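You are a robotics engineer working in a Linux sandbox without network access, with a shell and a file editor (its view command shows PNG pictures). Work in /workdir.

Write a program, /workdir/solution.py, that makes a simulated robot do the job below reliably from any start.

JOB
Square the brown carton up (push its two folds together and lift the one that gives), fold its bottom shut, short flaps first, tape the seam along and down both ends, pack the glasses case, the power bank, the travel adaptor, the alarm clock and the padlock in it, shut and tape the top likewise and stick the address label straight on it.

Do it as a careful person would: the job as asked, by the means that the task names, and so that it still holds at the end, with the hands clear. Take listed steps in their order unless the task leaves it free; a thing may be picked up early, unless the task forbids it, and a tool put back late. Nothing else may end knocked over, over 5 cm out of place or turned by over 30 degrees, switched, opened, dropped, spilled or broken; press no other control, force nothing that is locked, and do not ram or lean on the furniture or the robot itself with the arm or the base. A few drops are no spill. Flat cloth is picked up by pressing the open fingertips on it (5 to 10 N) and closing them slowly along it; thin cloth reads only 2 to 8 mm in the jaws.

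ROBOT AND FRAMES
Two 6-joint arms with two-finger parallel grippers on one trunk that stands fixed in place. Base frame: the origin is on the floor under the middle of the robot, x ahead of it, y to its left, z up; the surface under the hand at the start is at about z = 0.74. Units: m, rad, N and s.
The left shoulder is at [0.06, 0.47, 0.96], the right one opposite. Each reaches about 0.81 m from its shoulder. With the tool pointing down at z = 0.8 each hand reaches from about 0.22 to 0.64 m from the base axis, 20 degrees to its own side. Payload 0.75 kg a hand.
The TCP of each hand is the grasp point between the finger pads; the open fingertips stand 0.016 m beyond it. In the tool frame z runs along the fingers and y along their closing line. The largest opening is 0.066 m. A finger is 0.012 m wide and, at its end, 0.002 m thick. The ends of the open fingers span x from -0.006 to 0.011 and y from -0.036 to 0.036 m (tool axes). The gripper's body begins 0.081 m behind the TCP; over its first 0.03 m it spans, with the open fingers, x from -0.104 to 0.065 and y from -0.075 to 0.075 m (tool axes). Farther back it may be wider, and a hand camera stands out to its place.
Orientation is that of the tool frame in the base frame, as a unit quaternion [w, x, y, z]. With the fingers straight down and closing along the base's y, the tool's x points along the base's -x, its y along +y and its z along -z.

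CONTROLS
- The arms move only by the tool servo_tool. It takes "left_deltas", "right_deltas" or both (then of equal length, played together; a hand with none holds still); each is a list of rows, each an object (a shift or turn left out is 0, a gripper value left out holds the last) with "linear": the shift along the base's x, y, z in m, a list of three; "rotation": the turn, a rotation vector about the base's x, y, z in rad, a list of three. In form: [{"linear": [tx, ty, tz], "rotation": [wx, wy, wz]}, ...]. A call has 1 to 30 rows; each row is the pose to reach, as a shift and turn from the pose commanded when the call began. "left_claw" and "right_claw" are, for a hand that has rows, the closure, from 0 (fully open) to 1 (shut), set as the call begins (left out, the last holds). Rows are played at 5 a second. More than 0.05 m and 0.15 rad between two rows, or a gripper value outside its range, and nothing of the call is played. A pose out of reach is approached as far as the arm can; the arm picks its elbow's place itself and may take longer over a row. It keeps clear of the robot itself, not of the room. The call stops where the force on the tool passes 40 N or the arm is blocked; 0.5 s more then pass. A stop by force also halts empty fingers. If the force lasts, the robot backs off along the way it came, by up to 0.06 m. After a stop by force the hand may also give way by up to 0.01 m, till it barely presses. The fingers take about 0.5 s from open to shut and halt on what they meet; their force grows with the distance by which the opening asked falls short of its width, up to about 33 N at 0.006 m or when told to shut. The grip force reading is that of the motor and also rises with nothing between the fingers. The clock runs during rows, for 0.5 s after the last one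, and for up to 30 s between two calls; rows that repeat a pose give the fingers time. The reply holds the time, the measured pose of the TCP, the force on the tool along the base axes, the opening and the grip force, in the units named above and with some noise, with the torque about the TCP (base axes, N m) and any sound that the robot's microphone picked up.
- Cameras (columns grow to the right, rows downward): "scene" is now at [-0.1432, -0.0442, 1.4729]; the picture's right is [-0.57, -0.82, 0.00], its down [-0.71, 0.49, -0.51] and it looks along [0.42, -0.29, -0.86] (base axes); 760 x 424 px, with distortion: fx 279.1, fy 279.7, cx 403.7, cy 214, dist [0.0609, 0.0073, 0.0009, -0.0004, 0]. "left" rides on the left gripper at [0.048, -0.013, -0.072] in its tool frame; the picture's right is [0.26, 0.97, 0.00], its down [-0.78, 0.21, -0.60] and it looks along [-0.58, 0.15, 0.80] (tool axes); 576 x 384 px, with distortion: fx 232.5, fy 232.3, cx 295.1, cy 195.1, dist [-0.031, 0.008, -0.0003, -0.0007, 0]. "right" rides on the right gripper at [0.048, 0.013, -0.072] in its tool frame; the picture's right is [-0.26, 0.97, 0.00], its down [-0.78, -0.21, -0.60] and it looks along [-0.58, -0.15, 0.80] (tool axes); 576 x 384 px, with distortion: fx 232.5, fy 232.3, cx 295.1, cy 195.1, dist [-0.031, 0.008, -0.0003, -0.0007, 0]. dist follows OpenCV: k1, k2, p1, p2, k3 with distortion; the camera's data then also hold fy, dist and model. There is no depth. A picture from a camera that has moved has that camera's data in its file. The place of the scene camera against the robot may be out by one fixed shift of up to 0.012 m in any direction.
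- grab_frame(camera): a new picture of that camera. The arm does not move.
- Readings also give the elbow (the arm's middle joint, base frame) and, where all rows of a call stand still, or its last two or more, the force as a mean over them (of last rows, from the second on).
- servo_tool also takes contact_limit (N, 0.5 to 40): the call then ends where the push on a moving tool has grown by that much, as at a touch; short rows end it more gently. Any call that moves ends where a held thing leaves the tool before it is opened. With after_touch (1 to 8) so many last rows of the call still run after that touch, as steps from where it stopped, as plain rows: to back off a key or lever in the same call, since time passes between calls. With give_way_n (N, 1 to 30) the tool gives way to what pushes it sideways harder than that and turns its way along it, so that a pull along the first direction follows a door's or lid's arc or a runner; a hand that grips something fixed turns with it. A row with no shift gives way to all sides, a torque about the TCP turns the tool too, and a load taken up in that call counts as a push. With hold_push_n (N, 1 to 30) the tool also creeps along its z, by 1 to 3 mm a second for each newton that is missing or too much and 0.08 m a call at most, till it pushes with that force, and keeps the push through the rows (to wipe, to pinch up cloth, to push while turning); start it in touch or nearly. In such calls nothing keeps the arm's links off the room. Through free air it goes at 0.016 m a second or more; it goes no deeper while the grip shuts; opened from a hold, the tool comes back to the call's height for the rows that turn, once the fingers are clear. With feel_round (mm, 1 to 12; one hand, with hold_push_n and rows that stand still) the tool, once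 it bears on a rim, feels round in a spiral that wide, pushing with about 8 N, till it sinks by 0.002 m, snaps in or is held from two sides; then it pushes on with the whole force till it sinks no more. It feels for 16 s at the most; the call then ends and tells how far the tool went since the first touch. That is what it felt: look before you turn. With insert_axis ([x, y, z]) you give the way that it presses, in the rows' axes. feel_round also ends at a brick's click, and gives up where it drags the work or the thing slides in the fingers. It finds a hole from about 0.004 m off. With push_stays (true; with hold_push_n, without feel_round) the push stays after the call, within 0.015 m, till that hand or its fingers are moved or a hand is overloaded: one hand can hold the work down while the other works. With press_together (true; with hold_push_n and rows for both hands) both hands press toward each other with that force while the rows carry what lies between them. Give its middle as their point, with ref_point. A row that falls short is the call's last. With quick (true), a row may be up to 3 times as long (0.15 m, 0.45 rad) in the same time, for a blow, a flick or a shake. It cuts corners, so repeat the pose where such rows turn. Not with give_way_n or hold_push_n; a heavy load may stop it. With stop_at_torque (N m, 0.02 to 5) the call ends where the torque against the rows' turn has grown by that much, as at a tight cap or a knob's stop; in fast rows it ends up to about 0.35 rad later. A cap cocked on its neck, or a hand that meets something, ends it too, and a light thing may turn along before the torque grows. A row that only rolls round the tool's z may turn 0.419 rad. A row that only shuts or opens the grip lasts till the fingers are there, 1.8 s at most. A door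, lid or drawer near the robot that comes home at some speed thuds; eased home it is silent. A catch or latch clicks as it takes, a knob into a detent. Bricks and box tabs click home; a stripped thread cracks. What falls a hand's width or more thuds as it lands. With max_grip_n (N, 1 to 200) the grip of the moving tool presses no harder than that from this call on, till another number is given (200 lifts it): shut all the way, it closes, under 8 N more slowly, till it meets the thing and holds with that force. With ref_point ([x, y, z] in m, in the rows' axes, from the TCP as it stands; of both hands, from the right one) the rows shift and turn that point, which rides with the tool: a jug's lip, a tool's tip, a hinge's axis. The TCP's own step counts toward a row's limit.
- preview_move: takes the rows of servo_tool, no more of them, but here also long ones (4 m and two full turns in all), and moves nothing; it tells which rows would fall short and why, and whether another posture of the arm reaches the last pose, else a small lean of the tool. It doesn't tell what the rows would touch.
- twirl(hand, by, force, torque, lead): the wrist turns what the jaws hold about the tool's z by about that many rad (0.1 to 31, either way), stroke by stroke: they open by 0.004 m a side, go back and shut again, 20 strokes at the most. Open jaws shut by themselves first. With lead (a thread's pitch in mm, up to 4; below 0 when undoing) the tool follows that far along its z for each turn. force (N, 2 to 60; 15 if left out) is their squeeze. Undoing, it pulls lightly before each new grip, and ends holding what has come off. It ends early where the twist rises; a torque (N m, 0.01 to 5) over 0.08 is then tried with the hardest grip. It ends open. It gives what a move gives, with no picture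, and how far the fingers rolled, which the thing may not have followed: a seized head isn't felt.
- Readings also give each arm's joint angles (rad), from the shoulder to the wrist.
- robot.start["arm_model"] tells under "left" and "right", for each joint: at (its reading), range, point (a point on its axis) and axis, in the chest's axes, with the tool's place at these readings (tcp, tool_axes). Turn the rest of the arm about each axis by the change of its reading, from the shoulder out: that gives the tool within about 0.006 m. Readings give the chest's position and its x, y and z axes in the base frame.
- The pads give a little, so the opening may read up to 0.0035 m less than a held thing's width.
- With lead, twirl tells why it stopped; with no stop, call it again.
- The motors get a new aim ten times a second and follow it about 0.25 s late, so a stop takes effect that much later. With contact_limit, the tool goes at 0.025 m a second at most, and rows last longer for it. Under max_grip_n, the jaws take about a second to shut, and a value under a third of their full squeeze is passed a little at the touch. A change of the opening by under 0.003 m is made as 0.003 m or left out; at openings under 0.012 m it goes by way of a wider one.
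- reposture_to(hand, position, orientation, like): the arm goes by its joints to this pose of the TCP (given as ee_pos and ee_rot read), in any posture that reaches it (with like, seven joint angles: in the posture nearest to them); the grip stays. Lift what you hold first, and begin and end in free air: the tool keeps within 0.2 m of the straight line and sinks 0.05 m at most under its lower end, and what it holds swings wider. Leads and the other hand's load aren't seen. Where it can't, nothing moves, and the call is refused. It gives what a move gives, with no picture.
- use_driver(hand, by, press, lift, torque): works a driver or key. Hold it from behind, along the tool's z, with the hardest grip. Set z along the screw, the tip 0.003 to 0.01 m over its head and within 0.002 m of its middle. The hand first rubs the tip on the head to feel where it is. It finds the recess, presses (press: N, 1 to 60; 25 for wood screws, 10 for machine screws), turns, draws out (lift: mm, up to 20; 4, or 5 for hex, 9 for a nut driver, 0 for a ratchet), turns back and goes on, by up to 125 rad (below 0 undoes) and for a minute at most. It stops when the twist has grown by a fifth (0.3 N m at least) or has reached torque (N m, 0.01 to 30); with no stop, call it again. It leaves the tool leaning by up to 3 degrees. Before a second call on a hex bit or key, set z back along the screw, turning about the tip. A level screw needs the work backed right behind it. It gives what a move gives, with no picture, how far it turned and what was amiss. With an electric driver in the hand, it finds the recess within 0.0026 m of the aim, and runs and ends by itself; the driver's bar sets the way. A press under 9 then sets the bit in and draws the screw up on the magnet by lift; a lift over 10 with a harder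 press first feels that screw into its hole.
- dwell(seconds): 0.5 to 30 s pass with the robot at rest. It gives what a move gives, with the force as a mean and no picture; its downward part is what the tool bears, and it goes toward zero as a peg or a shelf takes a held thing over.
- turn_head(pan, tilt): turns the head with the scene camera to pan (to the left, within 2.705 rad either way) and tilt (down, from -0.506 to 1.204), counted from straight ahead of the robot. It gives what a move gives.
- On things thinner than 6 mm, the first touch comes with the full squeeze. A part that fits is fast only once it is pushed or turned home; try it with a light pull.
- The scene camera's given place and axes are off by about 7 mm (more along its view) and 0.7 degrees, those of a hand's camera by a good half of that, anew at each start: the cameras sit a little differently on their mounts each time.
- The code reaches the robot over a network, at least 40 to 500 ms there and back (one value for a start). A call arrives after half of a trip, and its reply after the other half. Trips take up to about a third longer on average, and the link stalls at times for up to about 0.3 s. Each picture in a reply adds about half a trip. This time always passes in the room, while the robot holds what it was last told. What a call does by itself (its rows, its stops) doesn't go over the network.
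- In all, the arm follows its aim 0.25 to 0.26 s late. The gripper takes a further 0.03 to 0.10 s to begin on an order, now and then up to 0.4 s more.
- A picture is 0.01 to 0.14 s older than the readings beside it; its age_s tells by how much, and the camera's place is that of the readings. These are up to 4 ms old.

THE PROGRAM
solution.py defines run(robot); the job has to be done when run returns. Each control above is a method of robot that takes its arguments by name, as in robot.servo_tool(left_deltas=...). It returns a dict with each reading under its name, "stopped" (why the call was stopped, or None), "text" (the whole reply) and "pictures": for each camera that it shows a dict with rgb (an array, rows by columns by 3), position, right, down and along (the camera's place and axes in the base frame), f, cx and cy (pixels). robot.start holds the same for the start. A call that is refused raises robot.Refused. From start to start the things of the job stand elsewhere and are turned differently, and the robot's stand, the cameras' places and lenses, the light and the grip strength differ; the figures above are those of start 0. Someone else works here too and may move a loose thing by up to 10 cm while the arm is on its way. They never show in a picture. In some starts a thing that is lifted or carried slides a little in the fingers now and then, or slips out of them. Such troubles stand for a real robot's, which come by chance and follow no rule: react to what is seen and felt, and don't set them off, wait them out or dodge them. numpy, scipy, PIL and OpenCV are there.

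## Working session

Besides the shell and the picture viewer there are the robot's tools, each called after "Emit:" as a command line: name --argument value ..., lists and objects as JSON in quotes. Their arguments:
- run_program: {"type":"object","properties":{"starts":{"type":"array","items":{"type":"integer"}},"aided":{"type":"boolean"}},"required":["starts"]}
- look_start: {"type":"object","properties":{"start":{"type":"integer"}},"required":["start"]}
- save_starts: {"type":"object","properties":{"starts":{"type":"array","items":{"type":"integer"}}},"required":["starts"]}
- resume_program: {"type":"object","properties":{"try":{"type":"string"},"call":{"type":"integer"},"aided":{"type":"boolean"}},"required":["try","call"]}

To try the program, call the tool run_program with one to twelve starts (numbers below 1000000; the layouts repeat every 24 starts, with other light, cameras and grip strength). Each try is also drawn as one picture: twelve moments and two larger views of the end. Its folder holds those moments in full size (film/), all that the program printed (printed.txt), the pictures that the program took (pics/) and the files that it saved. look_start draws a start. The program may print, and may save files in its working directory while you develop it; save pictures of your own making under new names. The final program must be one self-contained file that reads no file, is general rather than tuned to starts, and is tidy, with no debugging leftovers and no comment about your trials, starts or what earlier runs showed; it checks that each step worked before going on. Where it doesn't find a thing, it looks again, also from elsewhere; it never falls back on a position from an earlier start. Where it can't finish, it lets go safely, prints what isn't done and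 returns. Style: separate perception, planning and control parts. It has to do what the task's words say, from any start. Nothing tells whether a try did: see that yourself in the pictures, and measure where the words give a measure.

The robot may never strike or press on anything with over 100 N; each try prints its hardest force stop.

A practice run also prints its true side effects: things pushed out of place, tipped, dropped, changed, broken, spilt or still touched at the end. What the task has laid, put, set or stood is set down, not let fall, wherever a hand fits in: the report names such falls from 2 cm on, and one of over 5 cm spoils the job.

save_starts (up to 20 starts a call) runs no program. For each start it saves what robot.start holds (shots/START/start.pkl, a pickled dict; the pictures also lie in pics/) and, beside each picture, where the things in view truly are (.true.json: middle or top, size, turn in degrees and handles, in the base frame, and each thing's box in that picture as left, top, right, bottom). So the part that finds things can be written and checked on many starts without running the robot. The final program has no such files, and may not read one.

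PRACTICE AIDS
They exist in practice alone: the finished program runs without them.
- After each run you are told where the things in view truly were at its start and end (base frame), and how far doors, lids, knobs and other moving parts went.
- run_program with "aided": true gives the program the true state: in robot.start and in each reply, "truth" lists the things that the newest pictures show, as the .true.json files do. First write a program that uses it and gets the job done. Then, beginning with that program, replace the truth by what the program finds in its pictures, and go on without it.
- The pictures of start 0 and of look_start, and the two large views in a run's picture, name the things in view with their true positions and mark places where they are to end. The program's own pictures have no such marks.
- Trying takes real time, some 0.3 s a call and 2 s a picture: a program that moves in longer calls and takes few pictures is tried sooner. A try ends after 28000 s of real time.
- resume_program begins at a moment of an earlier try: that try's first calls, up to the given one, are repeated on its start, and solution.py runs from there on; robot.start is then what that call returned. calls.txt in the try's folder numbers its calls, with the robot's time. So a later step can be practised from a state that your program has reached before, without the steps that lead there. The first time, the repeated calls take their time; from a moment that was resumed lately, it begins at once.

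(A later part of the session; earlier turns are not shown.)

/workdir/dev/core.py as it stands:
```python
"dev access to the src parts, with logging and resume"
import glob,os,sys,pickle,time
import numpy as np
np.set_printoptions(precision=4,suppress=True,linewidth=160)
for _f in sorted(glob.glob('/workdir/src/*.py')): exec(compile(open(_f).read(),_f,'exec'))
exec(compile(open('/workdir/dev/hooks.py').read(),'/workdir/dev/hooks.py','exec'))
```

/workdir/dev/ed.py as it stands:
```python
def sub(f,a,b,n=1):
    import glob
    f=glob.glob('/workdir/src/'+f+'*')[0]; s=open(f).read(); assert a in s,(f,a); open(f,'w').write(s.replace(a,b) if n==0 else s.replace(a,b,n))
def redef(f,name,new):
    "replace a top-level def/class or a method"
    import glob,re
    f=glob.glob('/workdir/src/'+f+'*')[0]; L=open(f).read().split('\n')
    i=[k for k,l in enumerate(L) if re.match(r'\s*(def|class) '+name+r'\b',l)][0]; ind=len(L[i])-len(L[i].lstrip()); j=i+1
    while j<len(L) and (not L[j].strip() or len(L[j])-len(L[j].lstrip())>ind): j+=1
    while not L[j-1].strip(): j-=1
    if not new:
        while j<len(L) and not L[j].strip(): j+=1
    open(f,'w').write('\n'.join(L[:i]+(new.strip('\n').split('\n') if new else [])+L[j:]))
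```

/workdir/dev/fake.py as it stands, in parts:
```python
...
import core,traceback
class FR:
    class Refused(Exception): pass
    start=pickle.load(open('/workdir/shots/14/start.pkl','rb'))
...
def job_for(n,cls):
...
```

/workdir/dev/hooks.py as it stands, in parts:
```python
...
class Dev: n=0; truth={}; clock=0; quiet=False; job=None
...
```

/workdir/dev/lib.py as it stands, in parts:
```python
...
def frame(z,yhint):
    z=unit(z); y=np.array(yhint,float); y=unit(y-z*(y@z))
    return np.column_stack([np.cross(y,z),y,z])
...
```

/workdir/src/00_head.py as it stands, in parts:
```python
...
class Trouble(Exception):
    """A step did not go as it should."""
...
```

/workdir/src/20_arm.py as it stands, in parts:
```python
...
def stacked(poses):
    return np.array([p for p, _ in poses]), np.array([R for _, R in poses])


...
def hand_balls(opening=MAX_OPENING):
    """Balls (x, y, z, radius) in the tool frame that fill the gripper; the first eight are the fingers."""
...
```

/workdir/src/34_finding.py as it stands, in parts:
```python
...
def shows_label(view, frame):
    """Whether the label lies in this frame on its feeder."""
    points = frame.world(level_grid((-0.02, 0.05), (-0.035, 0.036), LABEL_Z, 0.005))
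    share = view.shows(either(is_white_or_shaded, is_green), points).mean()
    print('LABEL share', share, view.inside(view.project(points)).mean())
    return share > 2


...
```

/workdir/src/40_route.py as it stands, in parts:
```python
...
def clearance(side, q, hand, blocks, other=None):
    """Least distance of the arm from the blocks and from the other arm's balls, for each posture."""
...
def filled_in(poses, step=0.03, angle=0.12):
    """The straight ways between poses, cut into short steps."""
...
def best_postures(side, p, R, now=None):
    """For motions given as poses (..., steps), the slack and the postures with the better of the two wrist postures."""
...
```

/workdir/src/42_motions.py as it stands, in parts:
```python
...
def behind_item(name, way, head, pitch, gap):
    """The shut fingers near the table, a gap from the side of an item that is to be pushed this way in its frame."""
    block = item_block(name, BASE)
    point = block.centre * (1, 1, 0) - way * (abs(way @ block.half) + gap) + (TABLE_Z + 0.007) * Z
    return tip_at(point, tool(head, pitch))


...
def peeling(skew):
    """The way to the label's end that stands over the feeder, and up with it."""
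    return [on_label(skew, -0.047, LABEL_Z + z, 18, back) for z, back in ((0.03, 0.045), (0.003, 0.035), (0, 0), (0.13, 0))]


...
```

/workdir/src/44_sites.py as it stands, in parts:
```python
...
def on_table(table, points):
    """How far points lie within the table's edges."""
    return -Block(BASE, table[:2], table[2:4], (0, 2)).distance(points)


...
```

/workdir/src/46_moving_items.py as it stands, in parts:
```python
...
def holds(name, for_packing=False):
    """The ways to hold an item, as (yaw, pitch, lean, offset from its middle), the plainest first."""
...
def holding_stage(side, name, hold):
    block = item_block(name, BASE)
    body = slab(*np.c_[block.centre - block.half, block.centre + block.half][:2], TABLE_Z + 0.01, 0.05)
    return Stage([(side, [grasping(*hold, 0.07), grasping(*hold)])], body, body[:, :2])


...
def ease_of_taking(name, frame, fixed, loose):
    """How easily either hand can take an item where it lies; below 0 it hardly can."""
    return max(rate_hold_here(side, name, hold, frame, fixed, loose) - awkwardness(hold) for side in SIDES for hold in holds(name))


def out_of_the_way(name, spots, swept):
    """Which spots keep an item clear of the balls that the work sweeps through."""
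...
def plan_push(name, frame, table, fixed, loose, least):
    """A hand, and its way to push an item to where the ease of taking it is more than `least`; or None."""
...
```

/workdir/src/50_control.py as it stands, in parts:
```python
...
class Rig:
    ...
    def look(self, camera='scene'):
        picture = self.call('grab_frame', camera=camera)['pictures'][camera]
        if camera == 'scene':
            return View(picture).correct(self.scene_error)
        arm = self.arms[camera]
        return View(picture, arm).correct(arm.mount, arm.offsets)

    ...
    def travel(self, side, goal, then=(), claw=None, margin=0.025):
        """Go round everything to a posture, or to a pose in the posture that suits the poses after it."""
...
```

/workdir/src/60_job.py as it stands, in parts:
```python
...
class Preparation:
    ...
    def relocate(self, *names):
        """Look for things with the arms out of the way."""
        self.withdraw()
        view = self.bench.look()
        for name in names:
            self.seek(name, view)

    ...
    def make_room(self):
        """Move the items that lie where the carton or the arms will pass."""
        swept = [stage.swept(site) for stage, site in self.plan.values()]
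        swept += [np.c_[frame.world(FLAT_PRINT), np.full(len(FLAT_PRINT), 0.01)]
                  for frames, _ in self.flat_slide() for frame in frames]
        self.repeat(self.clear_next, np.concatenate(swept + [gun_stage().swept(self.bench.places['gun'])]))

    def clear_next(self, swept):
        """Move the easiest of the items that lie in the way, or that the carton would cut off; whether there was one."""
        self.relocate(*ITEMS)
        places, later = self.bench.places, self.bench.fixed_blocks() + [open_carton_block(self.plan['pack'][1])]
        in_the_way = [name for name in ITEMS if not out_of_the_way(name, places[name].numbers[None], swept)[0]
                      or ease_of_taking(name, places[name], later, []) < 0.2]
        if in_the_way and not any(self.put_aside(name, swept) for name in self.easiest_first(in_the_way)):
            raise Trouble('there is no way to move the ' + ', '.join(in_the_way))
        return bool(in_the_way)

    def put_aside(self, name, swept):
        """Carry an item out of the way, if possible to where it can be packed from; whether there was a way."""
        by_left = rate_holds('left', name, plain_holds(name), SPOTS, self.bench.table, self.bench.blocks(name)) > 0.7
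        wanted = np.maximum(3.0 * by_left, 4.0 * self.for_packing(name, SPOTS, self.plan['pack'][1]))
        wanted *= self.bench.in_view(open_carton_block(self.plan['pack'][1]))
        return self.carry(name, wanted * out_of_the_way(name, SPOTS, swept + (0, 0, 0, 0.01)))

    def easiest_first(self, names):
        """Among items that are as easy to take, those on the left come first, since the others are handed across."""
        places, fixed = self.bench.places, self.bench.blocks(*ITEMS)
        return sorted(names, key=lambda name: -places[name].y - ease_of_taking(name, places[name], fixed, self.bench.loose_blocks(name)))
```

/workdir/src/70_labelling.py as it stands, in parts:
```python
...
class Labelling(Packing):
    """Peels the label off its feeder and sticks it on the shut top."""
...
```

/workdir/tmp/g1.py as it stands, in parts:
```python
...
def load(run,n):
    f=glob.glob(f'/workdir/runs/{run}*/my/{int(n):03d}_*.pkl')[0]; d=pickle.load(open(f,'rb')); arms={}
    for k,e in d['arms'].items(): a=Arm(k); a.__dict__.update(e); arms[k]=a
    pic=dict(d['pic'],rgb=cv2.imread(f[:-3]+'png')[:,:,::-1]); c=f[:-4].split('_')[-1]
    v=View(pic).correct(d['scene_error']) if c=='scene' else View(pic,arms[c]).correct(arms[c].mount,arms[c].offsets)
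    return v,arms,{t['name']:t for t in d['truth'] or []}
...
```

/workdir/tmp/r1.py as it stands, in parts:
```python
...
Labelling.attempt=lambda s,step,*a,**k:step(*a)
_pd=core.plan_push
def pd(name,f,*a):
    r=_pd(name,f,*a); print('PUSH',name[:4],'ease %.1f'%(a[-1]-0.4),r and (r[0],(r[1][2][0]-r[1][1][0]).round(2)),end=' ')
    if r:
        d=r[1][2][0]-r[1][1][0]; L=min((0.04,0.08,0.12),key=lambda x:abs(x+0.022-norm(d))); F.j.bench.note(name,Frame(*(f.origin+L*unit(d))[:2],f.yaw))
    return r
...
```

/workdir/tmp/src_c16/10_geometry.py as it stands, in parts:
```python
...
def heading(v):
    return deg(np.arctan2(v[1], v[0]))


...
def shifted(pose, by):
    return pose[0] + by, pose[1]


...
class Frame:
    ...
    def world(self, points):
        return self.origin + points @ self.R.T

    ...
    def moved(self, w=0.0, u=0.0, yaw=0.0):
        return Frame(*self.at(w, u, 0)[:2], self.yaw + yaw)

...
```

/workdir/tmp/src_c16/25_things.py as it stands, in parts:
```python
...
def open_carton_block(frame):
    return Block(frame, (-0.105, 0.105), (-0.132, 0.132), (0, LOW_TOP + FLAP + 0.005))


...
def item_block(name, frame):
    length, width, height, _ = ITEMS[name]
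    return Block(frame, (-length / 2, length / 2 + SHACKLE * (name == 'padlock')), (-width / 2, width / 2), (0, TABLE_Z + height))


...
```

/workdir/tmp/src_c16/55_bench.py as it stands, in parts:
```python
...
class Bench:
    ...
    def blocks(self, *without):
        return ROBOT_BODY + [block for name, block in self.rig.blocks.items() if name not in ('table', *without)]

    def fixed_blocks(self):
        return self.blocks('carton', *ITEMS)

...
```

```bash
cd /workdir; cat > tmp/k8.py <<'E'
import sys; sys.path.insert(0,'/workdir/dev')
from fake import *
n=int(sys.argv[1]); j=job_for(n,Labelling); b=j.bench; name='padlock'; frame=b.places[name]; fixed=b.blocks(*ITEMS); loose=[]
print(frame,b.places['label'],b.places['carton'],j.rig.blocks['card'].frame)
body=holding_stage('left', name, holds(name)[0]).body
for way, distance in product((X, -X, Y, -Y), (0.04, 0.08, 0.12)):
    points = frame.world(body + np.linspace(0, distance, 6)[:, None, None] * way)
    gaps = np.min([block.distance(points).min(1) for block in fixed + loose], 0)
    ease = ease_of_taking(name, frame.moved(*distance * way[:2]), fixed, loose)
    best=(-9,)
    for side, pitch, swing, gap in product(SIDES, (90, 70, 50, 35,25), (0, -30, 30), (0.02, 0.035)):
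        head = heading(frame.origin - SHOULDER[side]) + swing - frame.yaw
        start, end = (behind_item(name, way, head, pitch, g) for g in (gap, 0.005 - distance))
        poses = frame.poses([shifted(start, 0.05 * Z), start, end])
        room, path = best_postures(side, *stacked(filled_in(poses)))
        f1=clearance(side, path, hand_balls(0), fixed + loose).min(); f2=clearance(side, path[:3], hand_balls(0), [item_block(name, frame)]).min()
        best=max(best,(round(min(room/0.05,f1/0.005,f2/0.005),2),side,pitch,swing,gap,round(float(room),2),round(f1,3),round(f2,3)))
    print((frame.R@way)[:2].round(1),distance,round(gaps.min(),3),round(ease,1),*best)
E
python3 tmp/k8.py 22 | sed 's/np.float64//g'; python3 -c "
import cv2,glob
a=[cv2.resize(cv2.imread(glob.glob(f'shots/{n}/pics/*scene.png')[0])[20:300,20:440],None,fx=1.5,fy=1.5) for n in (22,16)]
cv2.imwrite('tmp/v.png',cv2.hconcat(a))"
```

```text
(0.5001, 0.0705, 86.0) (0.5870, 0.0030, -8.0) (0.4111, -0.2821, -4.0) (0.7290, -0.2214, 6.0)
[0.1 1. ] 0.04 0.01 1.0 3.09 left 50 30 0.035 0.28 0.025 0.015
[0.1 1. ] 0.08 0.01 1.0 3.09 left 50 30 0.035 0.28 0.025 0.015
[0.1 1. ] 0.12 0.01 1.0 3.09 left 50 30 0.035 0.28 0.025 0.015
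[-0.1 -1. ] 0.04 0.007 -3.5 6.12 left 25 0 0.035 0.37 0.031 0.032
[-0.1 -1. ] 0.08 0.005 -3.6 5.35 left 25 0 0.035 0.33 0.027 0.032
[-0.1 -1. ] 0.12 0.004 -1.7 4.79 left 25 0 0.035 0.28 0.024 0.032
[-1.   0.1] 0.04 0.01 1.0 1.69 left 50 -30 0.035 0.28 0.008 0.012
[-1.   0.1] 0.08 0.01 1.0 1.94 left 50 -30 0.035 0.28 0.01 0.012
[-1.   0.1] 0.12 0.01 1.0 1.77 left 50 -30 0.035 0.28 0.009 0.012
[ 1.  -0.1] 0.04 -0.02 -2.5 3.54 left 25 0 0.035 0.35 0.018 0.033
[ 1.  -0.1] 0.08 -0.02 -3.1 2.04 left 25 -30 0.035 0.21 0.01 0.025
[ 1.  -0.1] 0.12 -0.02 -3.5 2.04 left 25 -30 0.035 0.11 0.01 0.025
```

View /workdir/tmp/v.png

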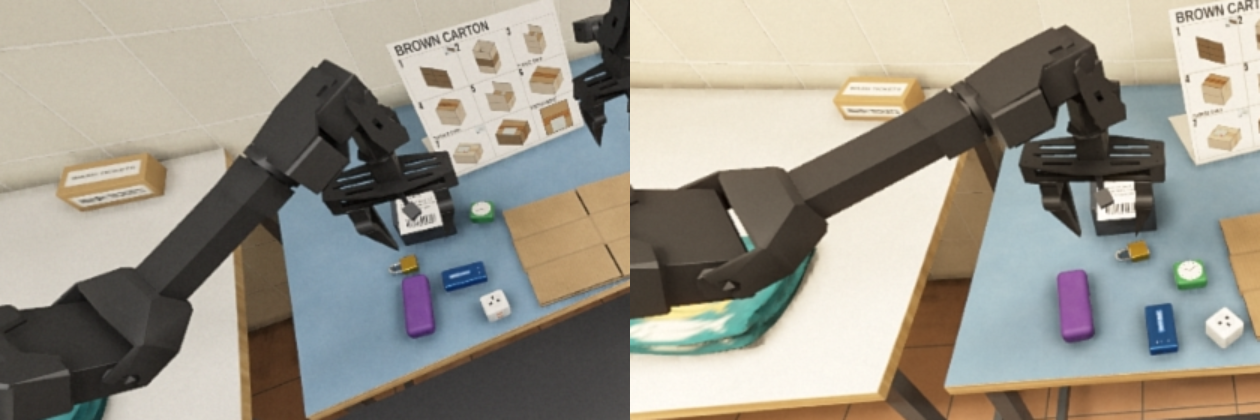

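```bash
cd /workdir; cat > tmp/e4.py <<'E'
import sys; sys.path.insert(0,'/workdir/dev')
from ed import *
redef('60','clear_next','''    def clear_next(self, swept):
        """Move the easiest of the items that lie in the way, or that the carton would cut off; whether there was one."""
        self.relocate(*ITEMS)
        places, fixed = self.bench.places, self.bench.fixed_blocks()
        later = fixed + [open_carton_block(self.plan['pack'][1])]
        to_push = [name for name in ITEMS if ease_of_taking(name, places[name], fixed, []) < 0.1]
        swept = np.vstack([swept] + [np.r_[places[name].at(0, 0, TABLE_Z), 0.12] for name in to_push])
        in_the_way = [name for name in ITEMS if not out_of_the_way(name, places[name].numbers[None], swept)[0]
                      or ease_of_taking(name, places[name], later, []) < 0.2]
        if in_the_way and not any(self.put_aside(name, swept) for name in self.easiest_first(in_the_way)):
            raise Trouble('there is no way to move the ' + ', '.join(in_the_way))
        return bool(in_the_way)
''')
E
python3 tmp/e4.py; sed -i "s/print('SW',len(r) and .*end=' '); return r/print('' if len(r) else 'NOSW ',end=''); return r/" tmp/r1.py
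(python3 tmp/r1.py 22 16 8 0 2 4 5 6 7 9 > tmp/ra.txt 2>&1 &  python3 tmp/r1.py 10 12 13 14 15 17 18 19 20 21 23 > tmp/rb.txt 2>&1; wait) & sleep 570; cat tmp/ra.txt tmp/rb.txt | sed -E 's/>\([-0-9.,]+\)//g' | cut -c1-330
```

```text
== 22 {} case:l90/0 bank:r90/0 adap:r90/0 cloc:r60/0 PUSH padl ease -2.5 ('left', array([0.  , 0.07, 0.  ])) | case:l90/0 padl:l90/0 cpu 48
== 16 {} case:l90/0 bank:r105/0 adap:r90/0 cloc:r105/0 PUSH padl ease -3.5 ('left', array([-0.03,  0.11,  0.  ])) | case:l90/0 padl:l105/0 cpu 47
== 8 {} adap:r90/0 cloc:r105/0 case:l90/0o padl:l45/-12 PUSH powe ease -1.7 ('left', array([-0.13,  0.01,  0.  ])) bank:l90/0 | case:l90/0 bank:l90/0 padl:l105/0 cpu 68
== 0 {} case:r75/0 bank:r90/0 cloc:r90/0 adap:r90/0 padl:r60/12 | padl:l90/0 cpu 56
== 2 {} bank:r105/0 adap:l60/0 cloc:r90/0 cloc:l45/0 padl:r45/0 | case:l120/0 adap:l90/0 cloc:l90/0 cpu 56
== 4 {} bank:r90/0 padl:r90/0 cloc:r60/0 | case:l90/0 adap:l105/12 cpu 49
== 5 {} bank:r90/0 cloc:r90/0 adap:r90/0 padl:r75/0 | case:l90/0 cpu 48
== 6 {} bank:l90/0 cloc:r45/0 adap:r90/0 | case:l90/0 bank:l90/0 padl:l75/0 cpu 48
== 10 {} case:l90/0 bank:r90/0 cloc:r75/0 | case:l90/0 adap:l120/0 padl:l90/0 cpu 37
== 12 {'label': -1.3} case:r75/0 adap:r90/0 bank:r60/0 | bank:l60/0 cloc:l45/-12 padl:l90/0 cpu 38
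== 13 {} case:l90/0 adap:r90/0 cloc:r90/0 padl:r60/12 | case:l90/0 bank:l90/0 cpu 50
== 14 {} case:l90/0 bank:l90/0 cloc:l75/0 adap:l120/12 | case:l90/0 bank:l75/0 adap:l75/0 cloc:l90/0 padl:l90/0 cpu 51
== 15 {} adap:l90/0 case:r75/12 bank:r105/0 cloc:r120/0 padl:r60/0 | adap:l90/0 cloc:l75/0 padl:l90/0 cpu 57
== 17 {} case:l90/0 bank:r60/0 cloc:r105/0 | case:l90/0 adap:l60/0 padl:l75/0 cpu 38
== 18 {} bank:r75/0 adap:r90/0 cloc:r105/0 PUSH padl ease -3.5 None padl:None 
   !! make room there is no way to move the padlock ['repeat:30', '<genexpr>:30', 'clear_next:242'] cpu 32
== 19 {} bank:r90/0 cloc:r90/0 adap:r90/0 padl:r45/-12 | case:l90/0 cpu 45
== 20 {} case:l90/0 adap:r90/0 cloc:r105/0 PUSH padl ease -1.0 None padl:None 
   !! make room there is no way to move the padlock ['repeat:30', '<genexpr>:30', 'clear_next:242'] cpu 32
```

```bash
cd /workdir; for n in 18 20; do python3 tmp/k8.py $n | sed 's/np.float64//g' | awk 'NR==1 || $0 !~ /0.08 /'; done; python3 - <<'E'
import pickle,sys
sys.path.insert(0,'/workdir/dev')
from core import *
L=pickle.load(open('tmp/layouts.pk','rb'))
for n in (18,20): print(L[n]['items'])
E
tail -n 2 tmp/ra.txt tmp/rb.txt | sed -E 's/>\([-0-9.,]+\)//g' | cut -c1-330
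```

```text
(0.5938, -0.0662, -72.0) (0.5330, 0.0550, -1.0) (0.5309, -0.2691, 4.0) (0.8220, -0.0760, -10.3)
[ 0.3 -1. ] 0.04 -0.004 -2.5 1.46 right 50 30 0.035 0.1 0.007 0.009
[ 0.3 -1. ] 0.12 -0.004 -2.7 -1.63 right 50 30 0.035 0.1 -0.008 0.009
[-0.3  1. ] 0.04 -0.001 -3.5 0.34 right 50 -30 0.02 0.18 0.002 0.006
[-0.3  1. ] 0.12 -0.055 -3.6 -1.41 right 35 30 0.02 0.12 -0.007 0.018
[1.  0.3] 0.04 0.024 -3.5 4.12 right 50 0 0.035 0.21 0.021 0.033
[1.  0.3] 0.12 0.024 -3.5 -4.62 right 25 0 0.035 -0.05 -0.023 0.034
[-1.  -0.3] 0.04 0.015 0.5 0.61 right 50 0 0.035 0.03 0.024 0.008
[-1.  -0.3] 0.12 -0.004 1.0 -0.6 right 50 -30 0.02 -0.03 0.0 0.0
(0.5912, -0.0476, -19.0) (0.6560, 0.1110, -30.0) (0.5132, -0.2431, -6.0) (0.7860, -0.0793, -15.1)
[ 0.9 -0.3] 0.04 0.04 -3.5 3.57 right 50 0 0.035 0.18 0.024 0.03
[ 0.9 -0.3] 0.12 0.025 -3.5 -0.88 right 25 -30 0.035 -0.04 0.001 0.034
[-0.9  0.3] 0.04 0.049 -0.0 0.47 right 50 0 0.02 0.03 0.024 0.002
[-0.9  0.3] 0.12 0.049 0.8 0.47 right 50 0 0.02 0.03 0.024 0.002
[0.3 0.9] 0.04 0.043 -2.5 2.6 right 50 0 0.02 0.13 0.013 0.017
[0.3 0.9] 0.12 -0.035 -3.5 -4.88 right 35 0 0.035 -0.24 -0.004 0.033
[-0.3 -0.9] 0.12 -0.004 -2.6 -1.63 right 50 0 0.02 0.0 -0.008 0.0
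{'glasses case': (0.3860, 0.2120, -118.0), 'power bank': (0.3720, 0.0230, -2.0), 'travel adaptor': (0.3960, -0.0560, -111.0), 'alarm clock': (0.5080, -0.0800, -122.0), 'padlock': (0.5938, -0.0662, -72.0)}
{'glasses case': (0.4390, 0.0990, -147.0), 'power bank': (0.4190, 0.2090, 5.0), 'travel adaptor': (0.3650, -0.0560, -165.0), 'alarm clock': (0.5050, -0.0490, -82.0), 'padlock': (0.5912, -0.0476, -19.0)}
==> tmp/ra.txt <==
== 6 {} bank:l90/0 cloc:r45/0 adap:r90/0 | case:l90/0 bank:l90/0 padl:l75/0 cpu 48
== 7 {} bank:l90/0 adap:r90/0 padl:r45/0 | case:l105/0 bank:l90/0 cloc:l60/0 cpu 42
==> tmp/rb.txt <==
== 20 {} case:l90/0 adap:r90/0 cloc:r105/0 PUSH padl ease -1.0 None padl:None 
   !! make room there is no way to move the padlock ['repeat:30', '<genexpr>:30', 'clear_next:242'] cpu 32
```

```bash
cd /workdir; cat > tmp/e5.py <<'E'
import sys; sys.path.insert(0,'/workdir/dev')
from ed import *
redef('46','plan_push','''def plan_push(name, frame, table, fixed, loose, least):
    """A hand, and its way to push an item to where the ease of taking it is more than `least`; or None."""
    options, body = [], holding_stage('left', name, holds(name)[0]).body
    for way, distance in product((X, -X, Y, -Y), (0.04, 0.07, 0.11)):
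        points = frame.world(body + np.linspace(0, distance, 6)[:, None, None] * way)
        gaps = np.min([block.distance(points).min(1) for block in fixed + loose], 0)
        if gaps.min() < min(gaps[0], 0.008) - 0.004 or on_table(table, points).min() < 0.02:
            continue
        ease = ease_of_taking(name, frame.moved(*distance * way[:2]), fixed, loose)
        hands = product(SIDES, (90, 70, 58, 48, 38), (0, -25, 25), (0.018, 0.026, 0.035)) if ease > least else ()
        for side, pitch, swing, gap in hands:
            head = heading(frame.origin - SHOULDER[side]) + swing - frame.yaw
            start, end = (behind_item(name, way, head, pitch, g) for g in (gap, 0.005 - distance))
            poses = frame.poses([shifted(start, 0.04 * Z), start, end])
            room, path = best_postures(side, *stacked(filled_in(poses)))
            free = min(clearance(side, path, hand_balls(0), fixed + loose).min(),
                       clearance(side, path[:3], hand_balls(0), [item_block(name, frame)]).min())
            if room > -0.1 and free > 0.003:
                options.append((ease - distance + 4 * min(room, 0.05) + 30 * min(free, 0.012), side, poses))
    return max(options, key=lambda option: option[0])[1:] if options else None
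''')
E
python3 tmp/e5.py; sed -i 's/(0.04,0.08,0.12),key/(0.04,0.07,0.11),key/' tmp/r1.py; sleep 100; tail -qn 2 tmp/ra.txt tmp/rb.txt | sed -E 's/>\([-0-9.,]+\)//g' | cut -c1-330;  (python3 tmp/r1.py 18 22 8 > tmp/ra.txt 2>&1 &  python3 tmp/r1.py 20 16 > tmp/rb.txt 2>&1; wait); cat tmp/ra.txt tmp/rb.txt | sed -E 's/>\([-0-9.,]+\)//g' | cut -c1-330
```

```text
== 7 {} bank:l90/0 adap:r90/0 padl:r45/0 | case:l105/0 bank:l90/0 cloc:l60/0 cpu 42
== 9 {} case:l90/0 bank:r60/0 adap:r90/0 | case:l90/0 cloc:l90/0 padl:l60/12 cpu 40== 21 {} bank:r90/0 case:r90/0 cloc:r90/0 adap:r120/0 PUSH padl ease 0.0 ('right', array([-0.14,  0.04,  0.  ])) padl:r120/0 | padl:r120/0 cpu 63
== 23 {} bank:r75/0 padl:r90/0 cloc:r90/0 adap:r60/0 | case:l90/0 adap:l105/0 cpu 50

== 18 {} bank:r75/0 adap:r90/0 cloc:r105/0 PUSH padl ease -3.5 ('right', array([-0.1 , -0.03,  0.  ])) padl:r90/12 | case:l90/0 SLACK -0.05 left ['lay:31'] SLACK -0.05 left ['lay:35'] SLACK -0.05 left ['lay:36'] cpu 48
== 22 {} case:l90/0 bank:r90/0 adap:r90/0 cloc:r60/0 PUSH padl ease -2.5 ('left', array([0.01, 0.1 , 0.  ])) | case:l90/0 padl:l90/0 cpu 54
== 8 {} adap:r90/0 cloc:r105/0 case:l90/0o padl:l45/-12 PUSH powe ease -1.7 ('left', array([-0.13,  0.01,  0.  ])) bank:l90/0 | case:l90/0 bank:l90/0 padl:l105/0 cpu 65
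== 20 {} case:l90/0 adap:r90/0 cloc:r105/0 PUSH padl ease -1.0 ('right', array([-0.12,  0.04,  0.  ])) padl:r75/12 | case:l90/0 bank:l90/0 cpu 55
== 16 {} case:l90/0 bank:r105/0 adap:r90/0 cloc:r105/0 PUSH padl ease -3.5 ('left', array([-0.03,  0.1 ,  0.  ])) case:l90/0 PUSH padl ease -1.5 ('left', array([-0.02,  0.07,  0.  ])) | case:l90/0 padl:l90/0 cpu 65
```

```bash
cd /workdir; cat >> dev/hooks.py <<'E'
_pp=plan_push
def plan_push(name,f,*a):
    r=_pp(name,f,*a); print('PUSH',Dev.n,name,f,round(a[-1]-0.4,1),r and (r[0],(r[1][2][0]-r[1][1][0]).round(3))); return r
_pl=Labelling.peel
def _peel(s,skew):
    if not hasattr(s.rig.robot,'FAKE') and getattr(Dev,'prepeel',1):
        s.rig.travel('left',s.bench.places['label'].poses(peeling(skew))[-1],claw=1); print('PRE',Dev.n+1,end=' '); shows_label(s.bench.look('left'),s.bench.places['label'])
    return _pl(s,skew)
Labelling.peel=_peel
E
sed -i 's/^class FR:/class FR:\n    FAKE=1/' dev/fake.py; sed -i "s/|^STUCK|^STEP'/|^PUSH|LABEL|^STEP'/" dev/ev; sed -i "s/_pd=core.plan_push/_pd=core._pp/" tmp/r1.py; dev/build dev
```

```text
(no output)
```

Emit:
run_program --starts '[1,2,8,16,18,12]' --aided true

```text
start 1: the program ran to its end; ended at 1654 s after 811 calls; force stops 1, the hardest at 40 N; side effects: none; picture: runs/118_start1/film.png
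truly, at the start (base frame, m): brown carton middle [0.371, -0.369, 0.742], turned -69.0 degrees; glasses case middle [0.406, 0.087, 0.757], turned 31.0 degrees; brown carton inside top [0.332, -0.384, 0.841], turned -69.0 degrees; power bank middle [0.284, -0.102, 0.751], turned 144.0 degrees; travel adaptor middle [0.307, -0.19, 0.759], turned 92.0 degrees; alarm clock middle [0.445, -0.071, 0.752], turned -160.0 degrees; padlock middle [0.606, -0.265, 0.749], turned 17.0 degrees; address label middle [0.544, -0.049, 0.815], turned -84.0 degrees; brown carton left wall middle [0.361, -0.343, 0.749], turned to 2.0 degrees (shut 90.0, open 0.0); brown carton left bottom flap middle [0.274, -0.377, 0.749], turned to 0.0 degrees (shut 90.0, open 0.0); brown carton front bottom flap middle [0.28, -0.405, 0.742], turned to 0.0 degrees (shut 90.0, open 0.0); brown carton left top flap middle [0.448, -0.309, 0.749], turned to 0.0 degrees (shut 90.0, open 0.0); brown carton front top flap middle [0.462, -0.333, 0.742], turned to 0.0 degrees (shut 90.0, open 0.0); brown carton back wall middle [0.442, -0.551, 0.752], turned to 178.0 degrees (shut 90.0, open 0.0); brown carton back bottom flap middle [0.351, -0.586, 0.752], turned to 0.0 degrees (shut 90.0, open 0.0); brown carton back top flap middle [0.533, -0.515, 0.752], turned to 0.0 degrees (shut 90.0, open 0.0)
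truly, at the end (base frame, m): travel adaptor middle [0.416, -0.185, 0.764], turned 122.0 degrees; address label middle [0.544, -0.049, 0.815], turned -84.0 degrees; brown carton left wall middle [0.312, -0.107, 0.79], turned to 90.0 degrees (shut 90.0, open 0.0); brown carton left top flap middle [0.337, -0.15, 0.834], turned to 90.0 degrees (shut 90.0, open 0.0); brown carton front top flap middle [0.42, -0.191, 0.838], turned to 90.2 degrees (shut 90.0, open 0.0); brown carton back top flap middle [0.334, -0.242, 0.838], turned to 90.2 degrees (shut 90.0, open 0.0); brown carton back wall middle [0.291, -0.267, 0.79], turned to 90.0 degrees (shut 90.0, open 0.0); brown carton right top flap middle [0.416, -0.283, 0.834], turned to 90.0 degrees (shut 90.0, open 0.0); label feeder middle [0.562, -0.047, 0.777], turned -84.0 degrees
truly, parts that move: brown carton left wall turns from 90 (shut) to 0 (open) degrees: 2 at the start, 2 to 135 on the way, 90 at the end; brown carton left bottom flap turns from 90 (shut) to 0 (open) degrees: 0 at the start, 0 to 107.6 on the way, 89.8 at the end; brown carton front bottom flap turns from 90 (shut) to 0 (open) degrees: 0 at the start, -1 to 90.3 on the way, 90 at the end; brown carton left top flap turns from 90 (shut) to 0 (open) degrees: 0 at the start, 0 to 105.5 on the way, 90 at the end; brown carton front top flap turns from 90 (shut) to 0 (open) degrees: 0 at the start, -2.1 to 90.2 on the way, 90.2 at the end; brown carton back wall turns from 90 (shut) to 0 (open) degrees: 178 at the start, 45 to 178 on the way, 90 at the end; brown carton back bottom flap turns from 90 (shut) to 0 (open) degrees: 0 at the start, 0 to 90.2 on the way, 90 at the end; brown carton back top flap turns from 90 (shut) to 0 (open)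 degrees: 0 at the start, -2.4 to 90.3 on the way, 90.2 at the end

start 2: the program ran to its end; ended at 1906 s after 967 calls; force stops 1, the hardest at 40 N; side effects: none; picture: runs/118_start2/film.png
truly, at the start (base frame, m): glasses case middle [0.468, 0.088, 0.757], turned 71.0 degrees; brown carton inside top [0.427, -0.347, 0.841], turned -91.0 degrees; power bank middle [0.365, 0.022, 0.751], turned -78.0 degrees; travel adaptor middle [0.361, -0.107, 0.759], turned -179.0 degrees; alarm clock middle [0.495, -0.143, 0.752], turned -147.0 degrees; padlock middle [0.636, -0.128, 0.749], turned 106.0 degrees; address label middle [0.598, 0.052, 0.815], turned -122.0 degrees; folded teal t-shirt middle [0.519, 0.655, 0.771], turned -89.0 degrees; folded teal t-shirt middle [0.511, 0.646, 0.75], turned -91.0 degrees; brown carton left bottom flap middle [0.375, -0.319, 0.749], turned to 0.0 degrees (shut 90.0, open 0.0); brown carton front bottom flap middle [0.371, -0.346, 0.742], turned to 0.0 degrees (shut 90.0, open 0.0); brown carton left wall middle [0.469, -0.321, 0.749], turned to 2.0 degrees (shut 90.0, open 0.0); brown carton back bottom flap middle [0.368, -0.541, 0.752], turned to 0.0 degrees (shut 90.0, open 0.0); brown carton back wall middle [0.465, -0.543, 0.752], turned to 178.0 degrees (shut 90.0, open 0.0); brown carton left top flap middle [0.563, -0.322, 0.749], turned to 0.0 degrees (shut 90.0, open 0.0); brown carton front top flap middle [0.566, -0.35, 0.742], turned to 0.0 degrees (shut 90.0, open 0.0)
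truly, at the end (base frame, m): address label middle [0.36, -0.217, 0.84], turned -172.0 degrees
truly, parts that move: brown carton left bottom flap turns from 90 (shut) to 0 (open) degrees: 0 at the start, 0 to 106.5 on the way, 89.8 at the end; brown carton front bottom flap turns from 90 (shut) to 0 (open) degrees: 0 at the start, -0.7 to 90.3 on the way, 90 at the end; brown carton left wall turns from 90 (shut) to 0 (open) degrees: 2 at the start, 2 to 135 on the way, 89.8 at the end; brown carton back bottom flap turns from 90 (shut) to 0 (open) degrees: 0 at the start, 0 to 90.2 on the way, 90 at the end; brown carton back wall turns from 90 (shut) to 0 (open) degrees: 178 at the start, 45 to 178 on the way, 90.2 at the end; brown carton left top flap turns from 90 (shut) to 0 (open) degrees: 0 at the start, 0 to 106 on the way, 90 at the end; brown carton front top flap turns from 90 (shut) to 0 (open) degrees: 0 at the start, -3.5 to 90.2 on the way, 90.1 at the end; brown carton back top flap turns from 90 (shut) to 0 (open) degrees: 0 at the start, -2.4 to 90.3 on the way, 90.2 at the end

start 8: the program ran to its end; ended at 1628 s after 679 calls; force stops 1, the hardest at 40 N; side effects: post carton right is still touched; post carton left is still touched; picture: runs/118_start8/film.png
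truly, at the start (base frame, m): brown carton middle [0.412, -0.213, 0.742], turned -87.0 degrees; glasses case middle [0.403, 0.157, 0.757], turned 85.0 degrees; brown carton inside top [0.37, -0.215, 0.841], turned -87.0 degrees; power bank middle [0.502, 0.092, 0.751], turned -6.0 degrees; travel adaptor middle [0.336, 0.021, 0.759], turned 72.0 degrees; alarm clock middle [0.462, -0.022, 0.752], turned 103.0 degrees; padlock middle [0.546, -0.014, 0.749], turned 75.0 degrees; address label middle [0.511, 0.2, 0.815], turned -89.0 degrees; brown carton left bottom flap middle [0.317, -0.19, 0.749], turned to 0.0 degrees (shut 90.0, open 0.0); brown carton front bottom flap middle [0.315, -0.218, 0.742], turned to 0.0 degrees (shut 90.0, open 0.0); brown carton left wall middle [0.411, -0.185, 0.749], turned to 2.0 degrees (shut 90.0, open 0.0); label feeder middle [0.529, 0.2, 0.777], turned -89.0 degrees; brown carton back bottom flap middle [0.325, -0.413, 0.752], turned to 0.0 degrees (shut 90.0, open 0.0); brown carton back wall middle [0.422, -0.407, 0.752], turned to 178.0 degrees (shut 90.0, open 0.0); brown carton left top flap middle [0.504, -0.18, 0.749], turned to 0.0 degrees (shut 90.0, open 0.0); brown carton front top flap middle [0.51, -0.208, 0.742], turned to 0.0 degrees (shut 90.0, open 0.0)
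truly, at the end (base frame, m): brown carton middle [0.462, -0.16, 0.79], turned -60.0 degrees; power bank middle [0.456, -0.248, 0.758], turned 119.0 degrees; travel adaptor middle [0.418, -0.182, 0.764], turned 33.0 degrees; address label middle [0.511, 0.199, 0.815], turned -88.0 degrees; brown carton left wall middle [0.313, -0.101, 0.79], turned to 89.9 degrees (shut 90.0, open 0.0); brown carton right wall middle [0.441, -0.32, 0.79], turned to 89.9 degrees (shut 90.0, open 0.0); brown carton left top flap middle [0.338, -0.144, 0.837], turned to 87.3 degrees (shut 90.0, open 0.0); brown carton right top flap middle [0.416, -0.277, 0.837], turned to 87.3 degrees (shut 90.0, open 0.0); brown carton right bottom flap middle [0.416, -0.277, 0.745], turned to 89.8 degrees (shut 90.0, open 0.0); brown carton front top flap middle [0.433, -0.177, 0.874], turned to 44.0 degrees (shut 90.0, open 0.0); brown carton back top flap middle [0.321, -0.243, 0.874], turned to 44.3 degrees (shut 90.0, open 0.0); brown carton back wall middle [0.291, -0.261, 0.79], turned to 90.1 degrees (shut 90.0, open 0.0); red tape gun middle [0.537, -0.652, 0.769], turned 14.0 degrees; label feeder middle [0.529, 0.2, 0.777], turned -88.0 degrees; leaflet middle [0.84, -0.305, 0.873], turned -75.0 degrees
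truly, parts that move: brown carton left bottom flap turns from 90 (shut) to 0 (open) degrees: 0 at the start, 0 to 107 on the way, 89.8 at the end; brown carton front bottom flap turns from 90 (shut) to 0 (open) degrees: 0 at the start, -0.8 to 90.3 on the way, 90 at the end; brown carton left wall turns from 90 (shut) to 0 (open) degrees: 2 at the start, 2 to 135 on the way, 89.9 at the end; brown carton back bottom flap turns from 90 (shut) to 0 (open) degrees: 0 at the start, 0 to 90.2 on the way, 90.1 at the end; brown carton back wall turns from 90 (shut) to 0 (open) degrees: 178 at the start, 45 to 178 on the way, 90.1 at the end; brown carton left top flap turns from 90 (shut) to 0 (open) degrees: 0 at the start, 0 to 106.8 on the way, 87.3 at the end; brown carton front top flap turns from 90 (shut) to 0 (open) degrees: 0 at the start, -3.3 to 80.4 on the way, 44 at the end; brown carton back top flap turns from 90 (shut) to 0 (open) degrees: 0 at the start, -1.7 to 79.3 on the way, 44.3 at the end

start 16: the program ran to its end; ended at 1920 s after 839 calls; force stops 1, the hardest at 40 N; side effects: none; picture: runs/118_start16/film.png
truly, at the start (base frame, m): brown carton middle [0.508, -0.241, 0.742], turned -83.0 degrees; glasses case middle [0.434, 0.169, 0.757], turned 9.0 degrees; brown carton inside top [0.466, -0.246, 0.841], turned -83.0 degrees; power bank middle [0.377, 0.022, 0.751], turned -175.0 degrees; travel adaptor middle [0.365, -0.084, 0.759], turned 128.0 degrees; alarm clock middle [0.49, -0.034, 0.752], turned -84.0 degrees; padlock middle [0.554, 0.075, 0.749], turned 15.0 degrees; address label middle [0.646, 0.086, 0.815], turned -86.0 degrees; brown carton back bottom flap middle [0.436, -0.446, 0.752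], turned to 0.0 degrees (shut 90.0, open 0.0); brown carton front bottom flap middle [0.411, -0.253, 0.742], turned to 0.0 degrees (shut 90.0, open 0.0); brown carton left bottom flap middle [0.411, -0.225, 0.749], turned to 0.0 degrees (shut 90.0, open 0.0); brown carton back wall middle [0.533, -0.434, 0.752], turned to 178.0 degrees (shut 90.0, open 0.0); brown carton left wall middle [0.504, -0.213, 0.749], turned to 2.0 degrees (shut 90.0, open 0.0); brown carton back top flap middle [0.629, -0.422, 0.752], turned to 0.0 degrees (shut 90.0, open 0.0); brown carton front top flap middle [0.605, -0.228, 0.742], turned to 0.0 degrees (shut 90.0, open 0.0); brown carton left top flap middle [0.597, -0.202, 0.749], turned to 0.0 degrees (shut 90.0, open 0.0)
truly, at the end (base frame, m): address label middle [0.36, -0.201, 0.84], turned -170.0 degrees
truly, parts that move: brown carton back bottom flap turns from 90 (shut) to 0 (open) degrees: 0 at the start, -0.7 to 90.2 on the way, 90.1 at the end; brown carton front bottom flap turns from 90 (shut) to 0 (open) degrees: 0 at the start, -1.1 to 90.3 on the way, 90 at the end; brown carton left bottom flap turns from 90 (shut) to 0 (open) degrees: 0 at the start, 0 to 107.4 on the way, 89.8 at the end; brown carton back wall turns from 90 (shut) to 0 (open) degrees: 178 at the start, 45 to 178 on the way, 90 at the end; brown carton left wall turns from 90 (shut) to 0 (open) degrees: 2 at the start, 2 to 135 on the way, 90 at the end; brown carton back top flap turns from 90 (shut) to 0 (open) degrees: 0 at the start, -2.3 to 90.3 on the way, 90.1 at the end; brown carton front top flap turns from 90 (shut) to 0 (open) degrees: 0 at the start, -1.6 to 90.2 on the way, 90 at the end; brown carton left top flap turns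 from 90 (shut) to 0 (open) degrees: 0 at the start, 0 to 103.7 on the way, 89.9 at the end

start 18: the program ran to its end; ended at 1487 s after 683 calls; force stops 0; side effects: post carton right is still touched; post carton left is still touched; picture: runs/118_start18/film.png
truly, at the start (base frame, m): brown carton middle [0.531, -0.27, 0.742], turned -86.0 degrees; glasses case middle [0.386, 0.212, 0.757], turned -118.0 degrees; brown carton inside top [0.489, -0.272, 0.841], turned -86.0 degrees; power bank middle [0.372, 0.023, 0.751], turned -2.0 degrees; travel adaptor middle [0.396, -0.056, 0.759], turned -111.0 degrees; alarm clock middle [0.508, -0.08, 0.752], turned -122.0 degrees; padlock middle [0.598, -0.079, 0.749], turned -162.0 degrees; address label middle [0.533, 0.055, 0.815], turned -91.0 degrees; brown carton back bottom flap middle [0.447, -0.471, 0.752], turned to 0.0 degrees (shut 90.0, open 0.0); brown carton front bottom flap middle [0.433, -0.276, 0.742], turned to 0.0 degrees (shut 90.0, open 0.0); brown carton left bottom flap middle [0.436, -0.248, 0.749], turned to 0.0 degrees (shut 90.0, open 0.0); brown carton back wall middle [0.544, -0.464, 0.752], turned to 178.0 degrees (shut 90.0, open 0.0); brown carton left wall middle [0.529, -0.242, 0.749], turned to 2.0 degrees (shut 90.0, open 0.0); label feeder middle [0.551, 0.055, 0.777], turned -91.0 degrees; brown carton back top flap middle [0.641, -0.457, 0.752], turned to 0.0 degrees (shut 90.0, open 0.0); brown carton front top flap middle [0.628, -0.263, 0.742], turned to 0.0 degrees (shut 90.0, open 0.0)
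truly, at the end (base frame, m): brown carton middle [0.501, -0.149, 0.79], turned -51.0 degrees; glasses case middle [0.416, -0.277, 0.764], turned 129.0 degrees; power bank middle [0.508, -0.236, 0.758], turned -51.0 degrees; address label middle [0.533, 0.055, 0.815], turned -91.0 degrees; brown carton left wall middle [0.344, -0.114, 0.79], turned to 89.7 degrees (shut 90.0, open 0.0); brown carton right wall middle [0.505, -0.311, 0.79], turned to 89.7 degrees (shut 90.0, open 0.0); brown carton left top flap middle [0.376, -0.152, 0.836], turned to 87.4 degrees (shut 90.0, open 0.0); brown carton right top flap middle [0.473, -0.272, 0.836], turned to 87.5 degrees (shut 90.0, open 0.0); brown carton right bottom flap middle [0.473, -0.272, 0.745], turned to 89.8 degrees (shut 90.0, open 0.0); brown carton back top flap middle [0.375, -0.253, 0.873], turned to 44.5 degrees (shut 90.0, open 0.0); brown carton front top flap middle [0.475, -0.171, 0.874], turned to 43.4 degrees (shut 90.0, open 0.0); brown carton back wall middle [0.348, -0.275, 0.79], turned to 90.3 degrees (shut 90.0, open 0.0); label feeder middle [0.551, 0.055, 0.777], turned -91.0 degrees; red tape gun middle [0.614, -0.665, 0.769], turned -5.0 degrees; leaflet middle [0.887, -0.2, 0.873], turned -99.0 degrees
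truly, parts that move: brown carton back bottom flap turns from 90 (shut) to 0 (open) degrees: 0 at the start, -0.3 to 90.3 on the way, 90 at the end; brown carton front bottom flap turns from 90 (shut) to 0 (open) degrees: 0 at the start, -0.8 to 90.3 on the way, 90 at the end; brown carton left bottom flap turns from 90 (shut) to 0 (open) degrees: 0 at the start, 0 to 106.9 on the way, 89.8 at the end; brown carton back wall turns from 90 (shut) to 0 (open) degrees: 178 at the start, 45 to 178 on the way, 90.3 at the end; brown carton left wall turns from 90 (shut) to 0 (open) degrees: 2 at the start, 2 to 135 on the way, 89.7 at the end; brown carton back top flap turns from 90 (shut) to 0 (open) degrees: 0 at the start, -2.4 to 80.1 on the way, 44.5 at the end; brown carton front top flap turns from 90 (shut) to 0 (open) degrees: 0 at the start, -4.3 to 79.6 on the way, 43.4 at the end; brown carton left top flap turns from 90 (shut) to 0 (open) degrees: 0 at the start, 0 to 105 on the way, 87.4 at the end

start 12: the program ran to its end; ended at 1929 s after 970 calls; force stops 0; side effects: none; picture: runs/118_start12/film.png
truly, at the start (base frame, m): glasses case middle [0.402, 0.0, 0.757], turned 7.0 degrees; brown carton inside top [0.523, -0.35, 0.841], turned -89.0 degrees; power bank middle [0.505, -0.131, 0.751], turned 71.0 degrees; travel adaptor middle [0.411, -0.121, 0.759], turned -72.0 degrees; alarm clock middle [0.631, 0.089, 0.752], turned -177.0 degrees; padlock middle [0.409, 0.127, 0.749], turned -77.0 degrees; address label middle [0.62, -0.068, 0.815], turned -81.0 degrees; brown carton left bottom flap middle [0.471, -0.324, 0.749], turned to 0.0 degrees (shut 90.0, open 0.0); brown carton front bottom flap middle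 [0.467, -0.351, 0.742], turned to 0.0 degrees (shut 90.0, open 0.0); brown carton left wall middle [0.564, -0.322, 0.749], turned to 2.0 degrees (shut 90.0, open 0.0); label feeder middle [0.638, -0.066, 0.777], turned -81.0 degrees; brown carton back bottom flap middle [0.471, -0.546, 0.752], turned to 0.0 degrees (shut 90.0, open 0.0); brown carton right bottom flap middle [0.475, -0.574, 0.745], turned to -0.0 degrees (shut 90.0, open 0.0); brown carton back wall middle [0.568, -0.544, 0.752], turned to 178.0 degrees (shut 90.0, open 0.0); brown carton left top flap middle [0.658, -0.32, 0.749], turned to 0.0 degrees (shut 90.0, open 0.0); brown carton front top flap middle [0.662, -0.348, 0.742], turned to 0.0 degrees (shut 90.0, open 0.0)
truly, at the end (base frame, m): address label middle [0.338, -0.225, 0.84], turned -148.0 degrees
truly, parts that move: brown carton left bottom flap turns from 90 (shut) to 0 (open) degrees: 0 at the start, 0 to 106.7 on the way, 89.8 at the end; brown carton front bottom flap turns from 90 (shut) to 0 (open) degrees: 0 at the start, -0.4 to 90.3 on the way, 90 at the end; brown carton left wall turns from 90 (shut) to 0 (open) degrees: 2 at the start, 2 to 135 on the way, 90.2 at the end; brown carton back bottom flap turns from 90 (shut) to 0 (open) degrees: 0 at the start, 0 to 90.2 on the way, 90.1 at the end; brown carton right bottom flap turns from 90 (shut) to 0 (open) degrees: -0 at the start, -0 to 118.9 on the way, 89.8 at the end; brown carton back wall turns from 90 (shut) to 0 (open) degrees: 178 at the start, 45 to 178 on the way, 89.8 at the end; brown carton left top flap turns from 90 (shut) to 0 (open) degrees: 0 at the start, 0 to 105.6 on the way, 89.9 at the end; brown carton front top flap turns from 90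 (shut) to 0 (open) degrees: 0 at the start, -1.8 to 90.3 on the way, 90.1 at the end
```

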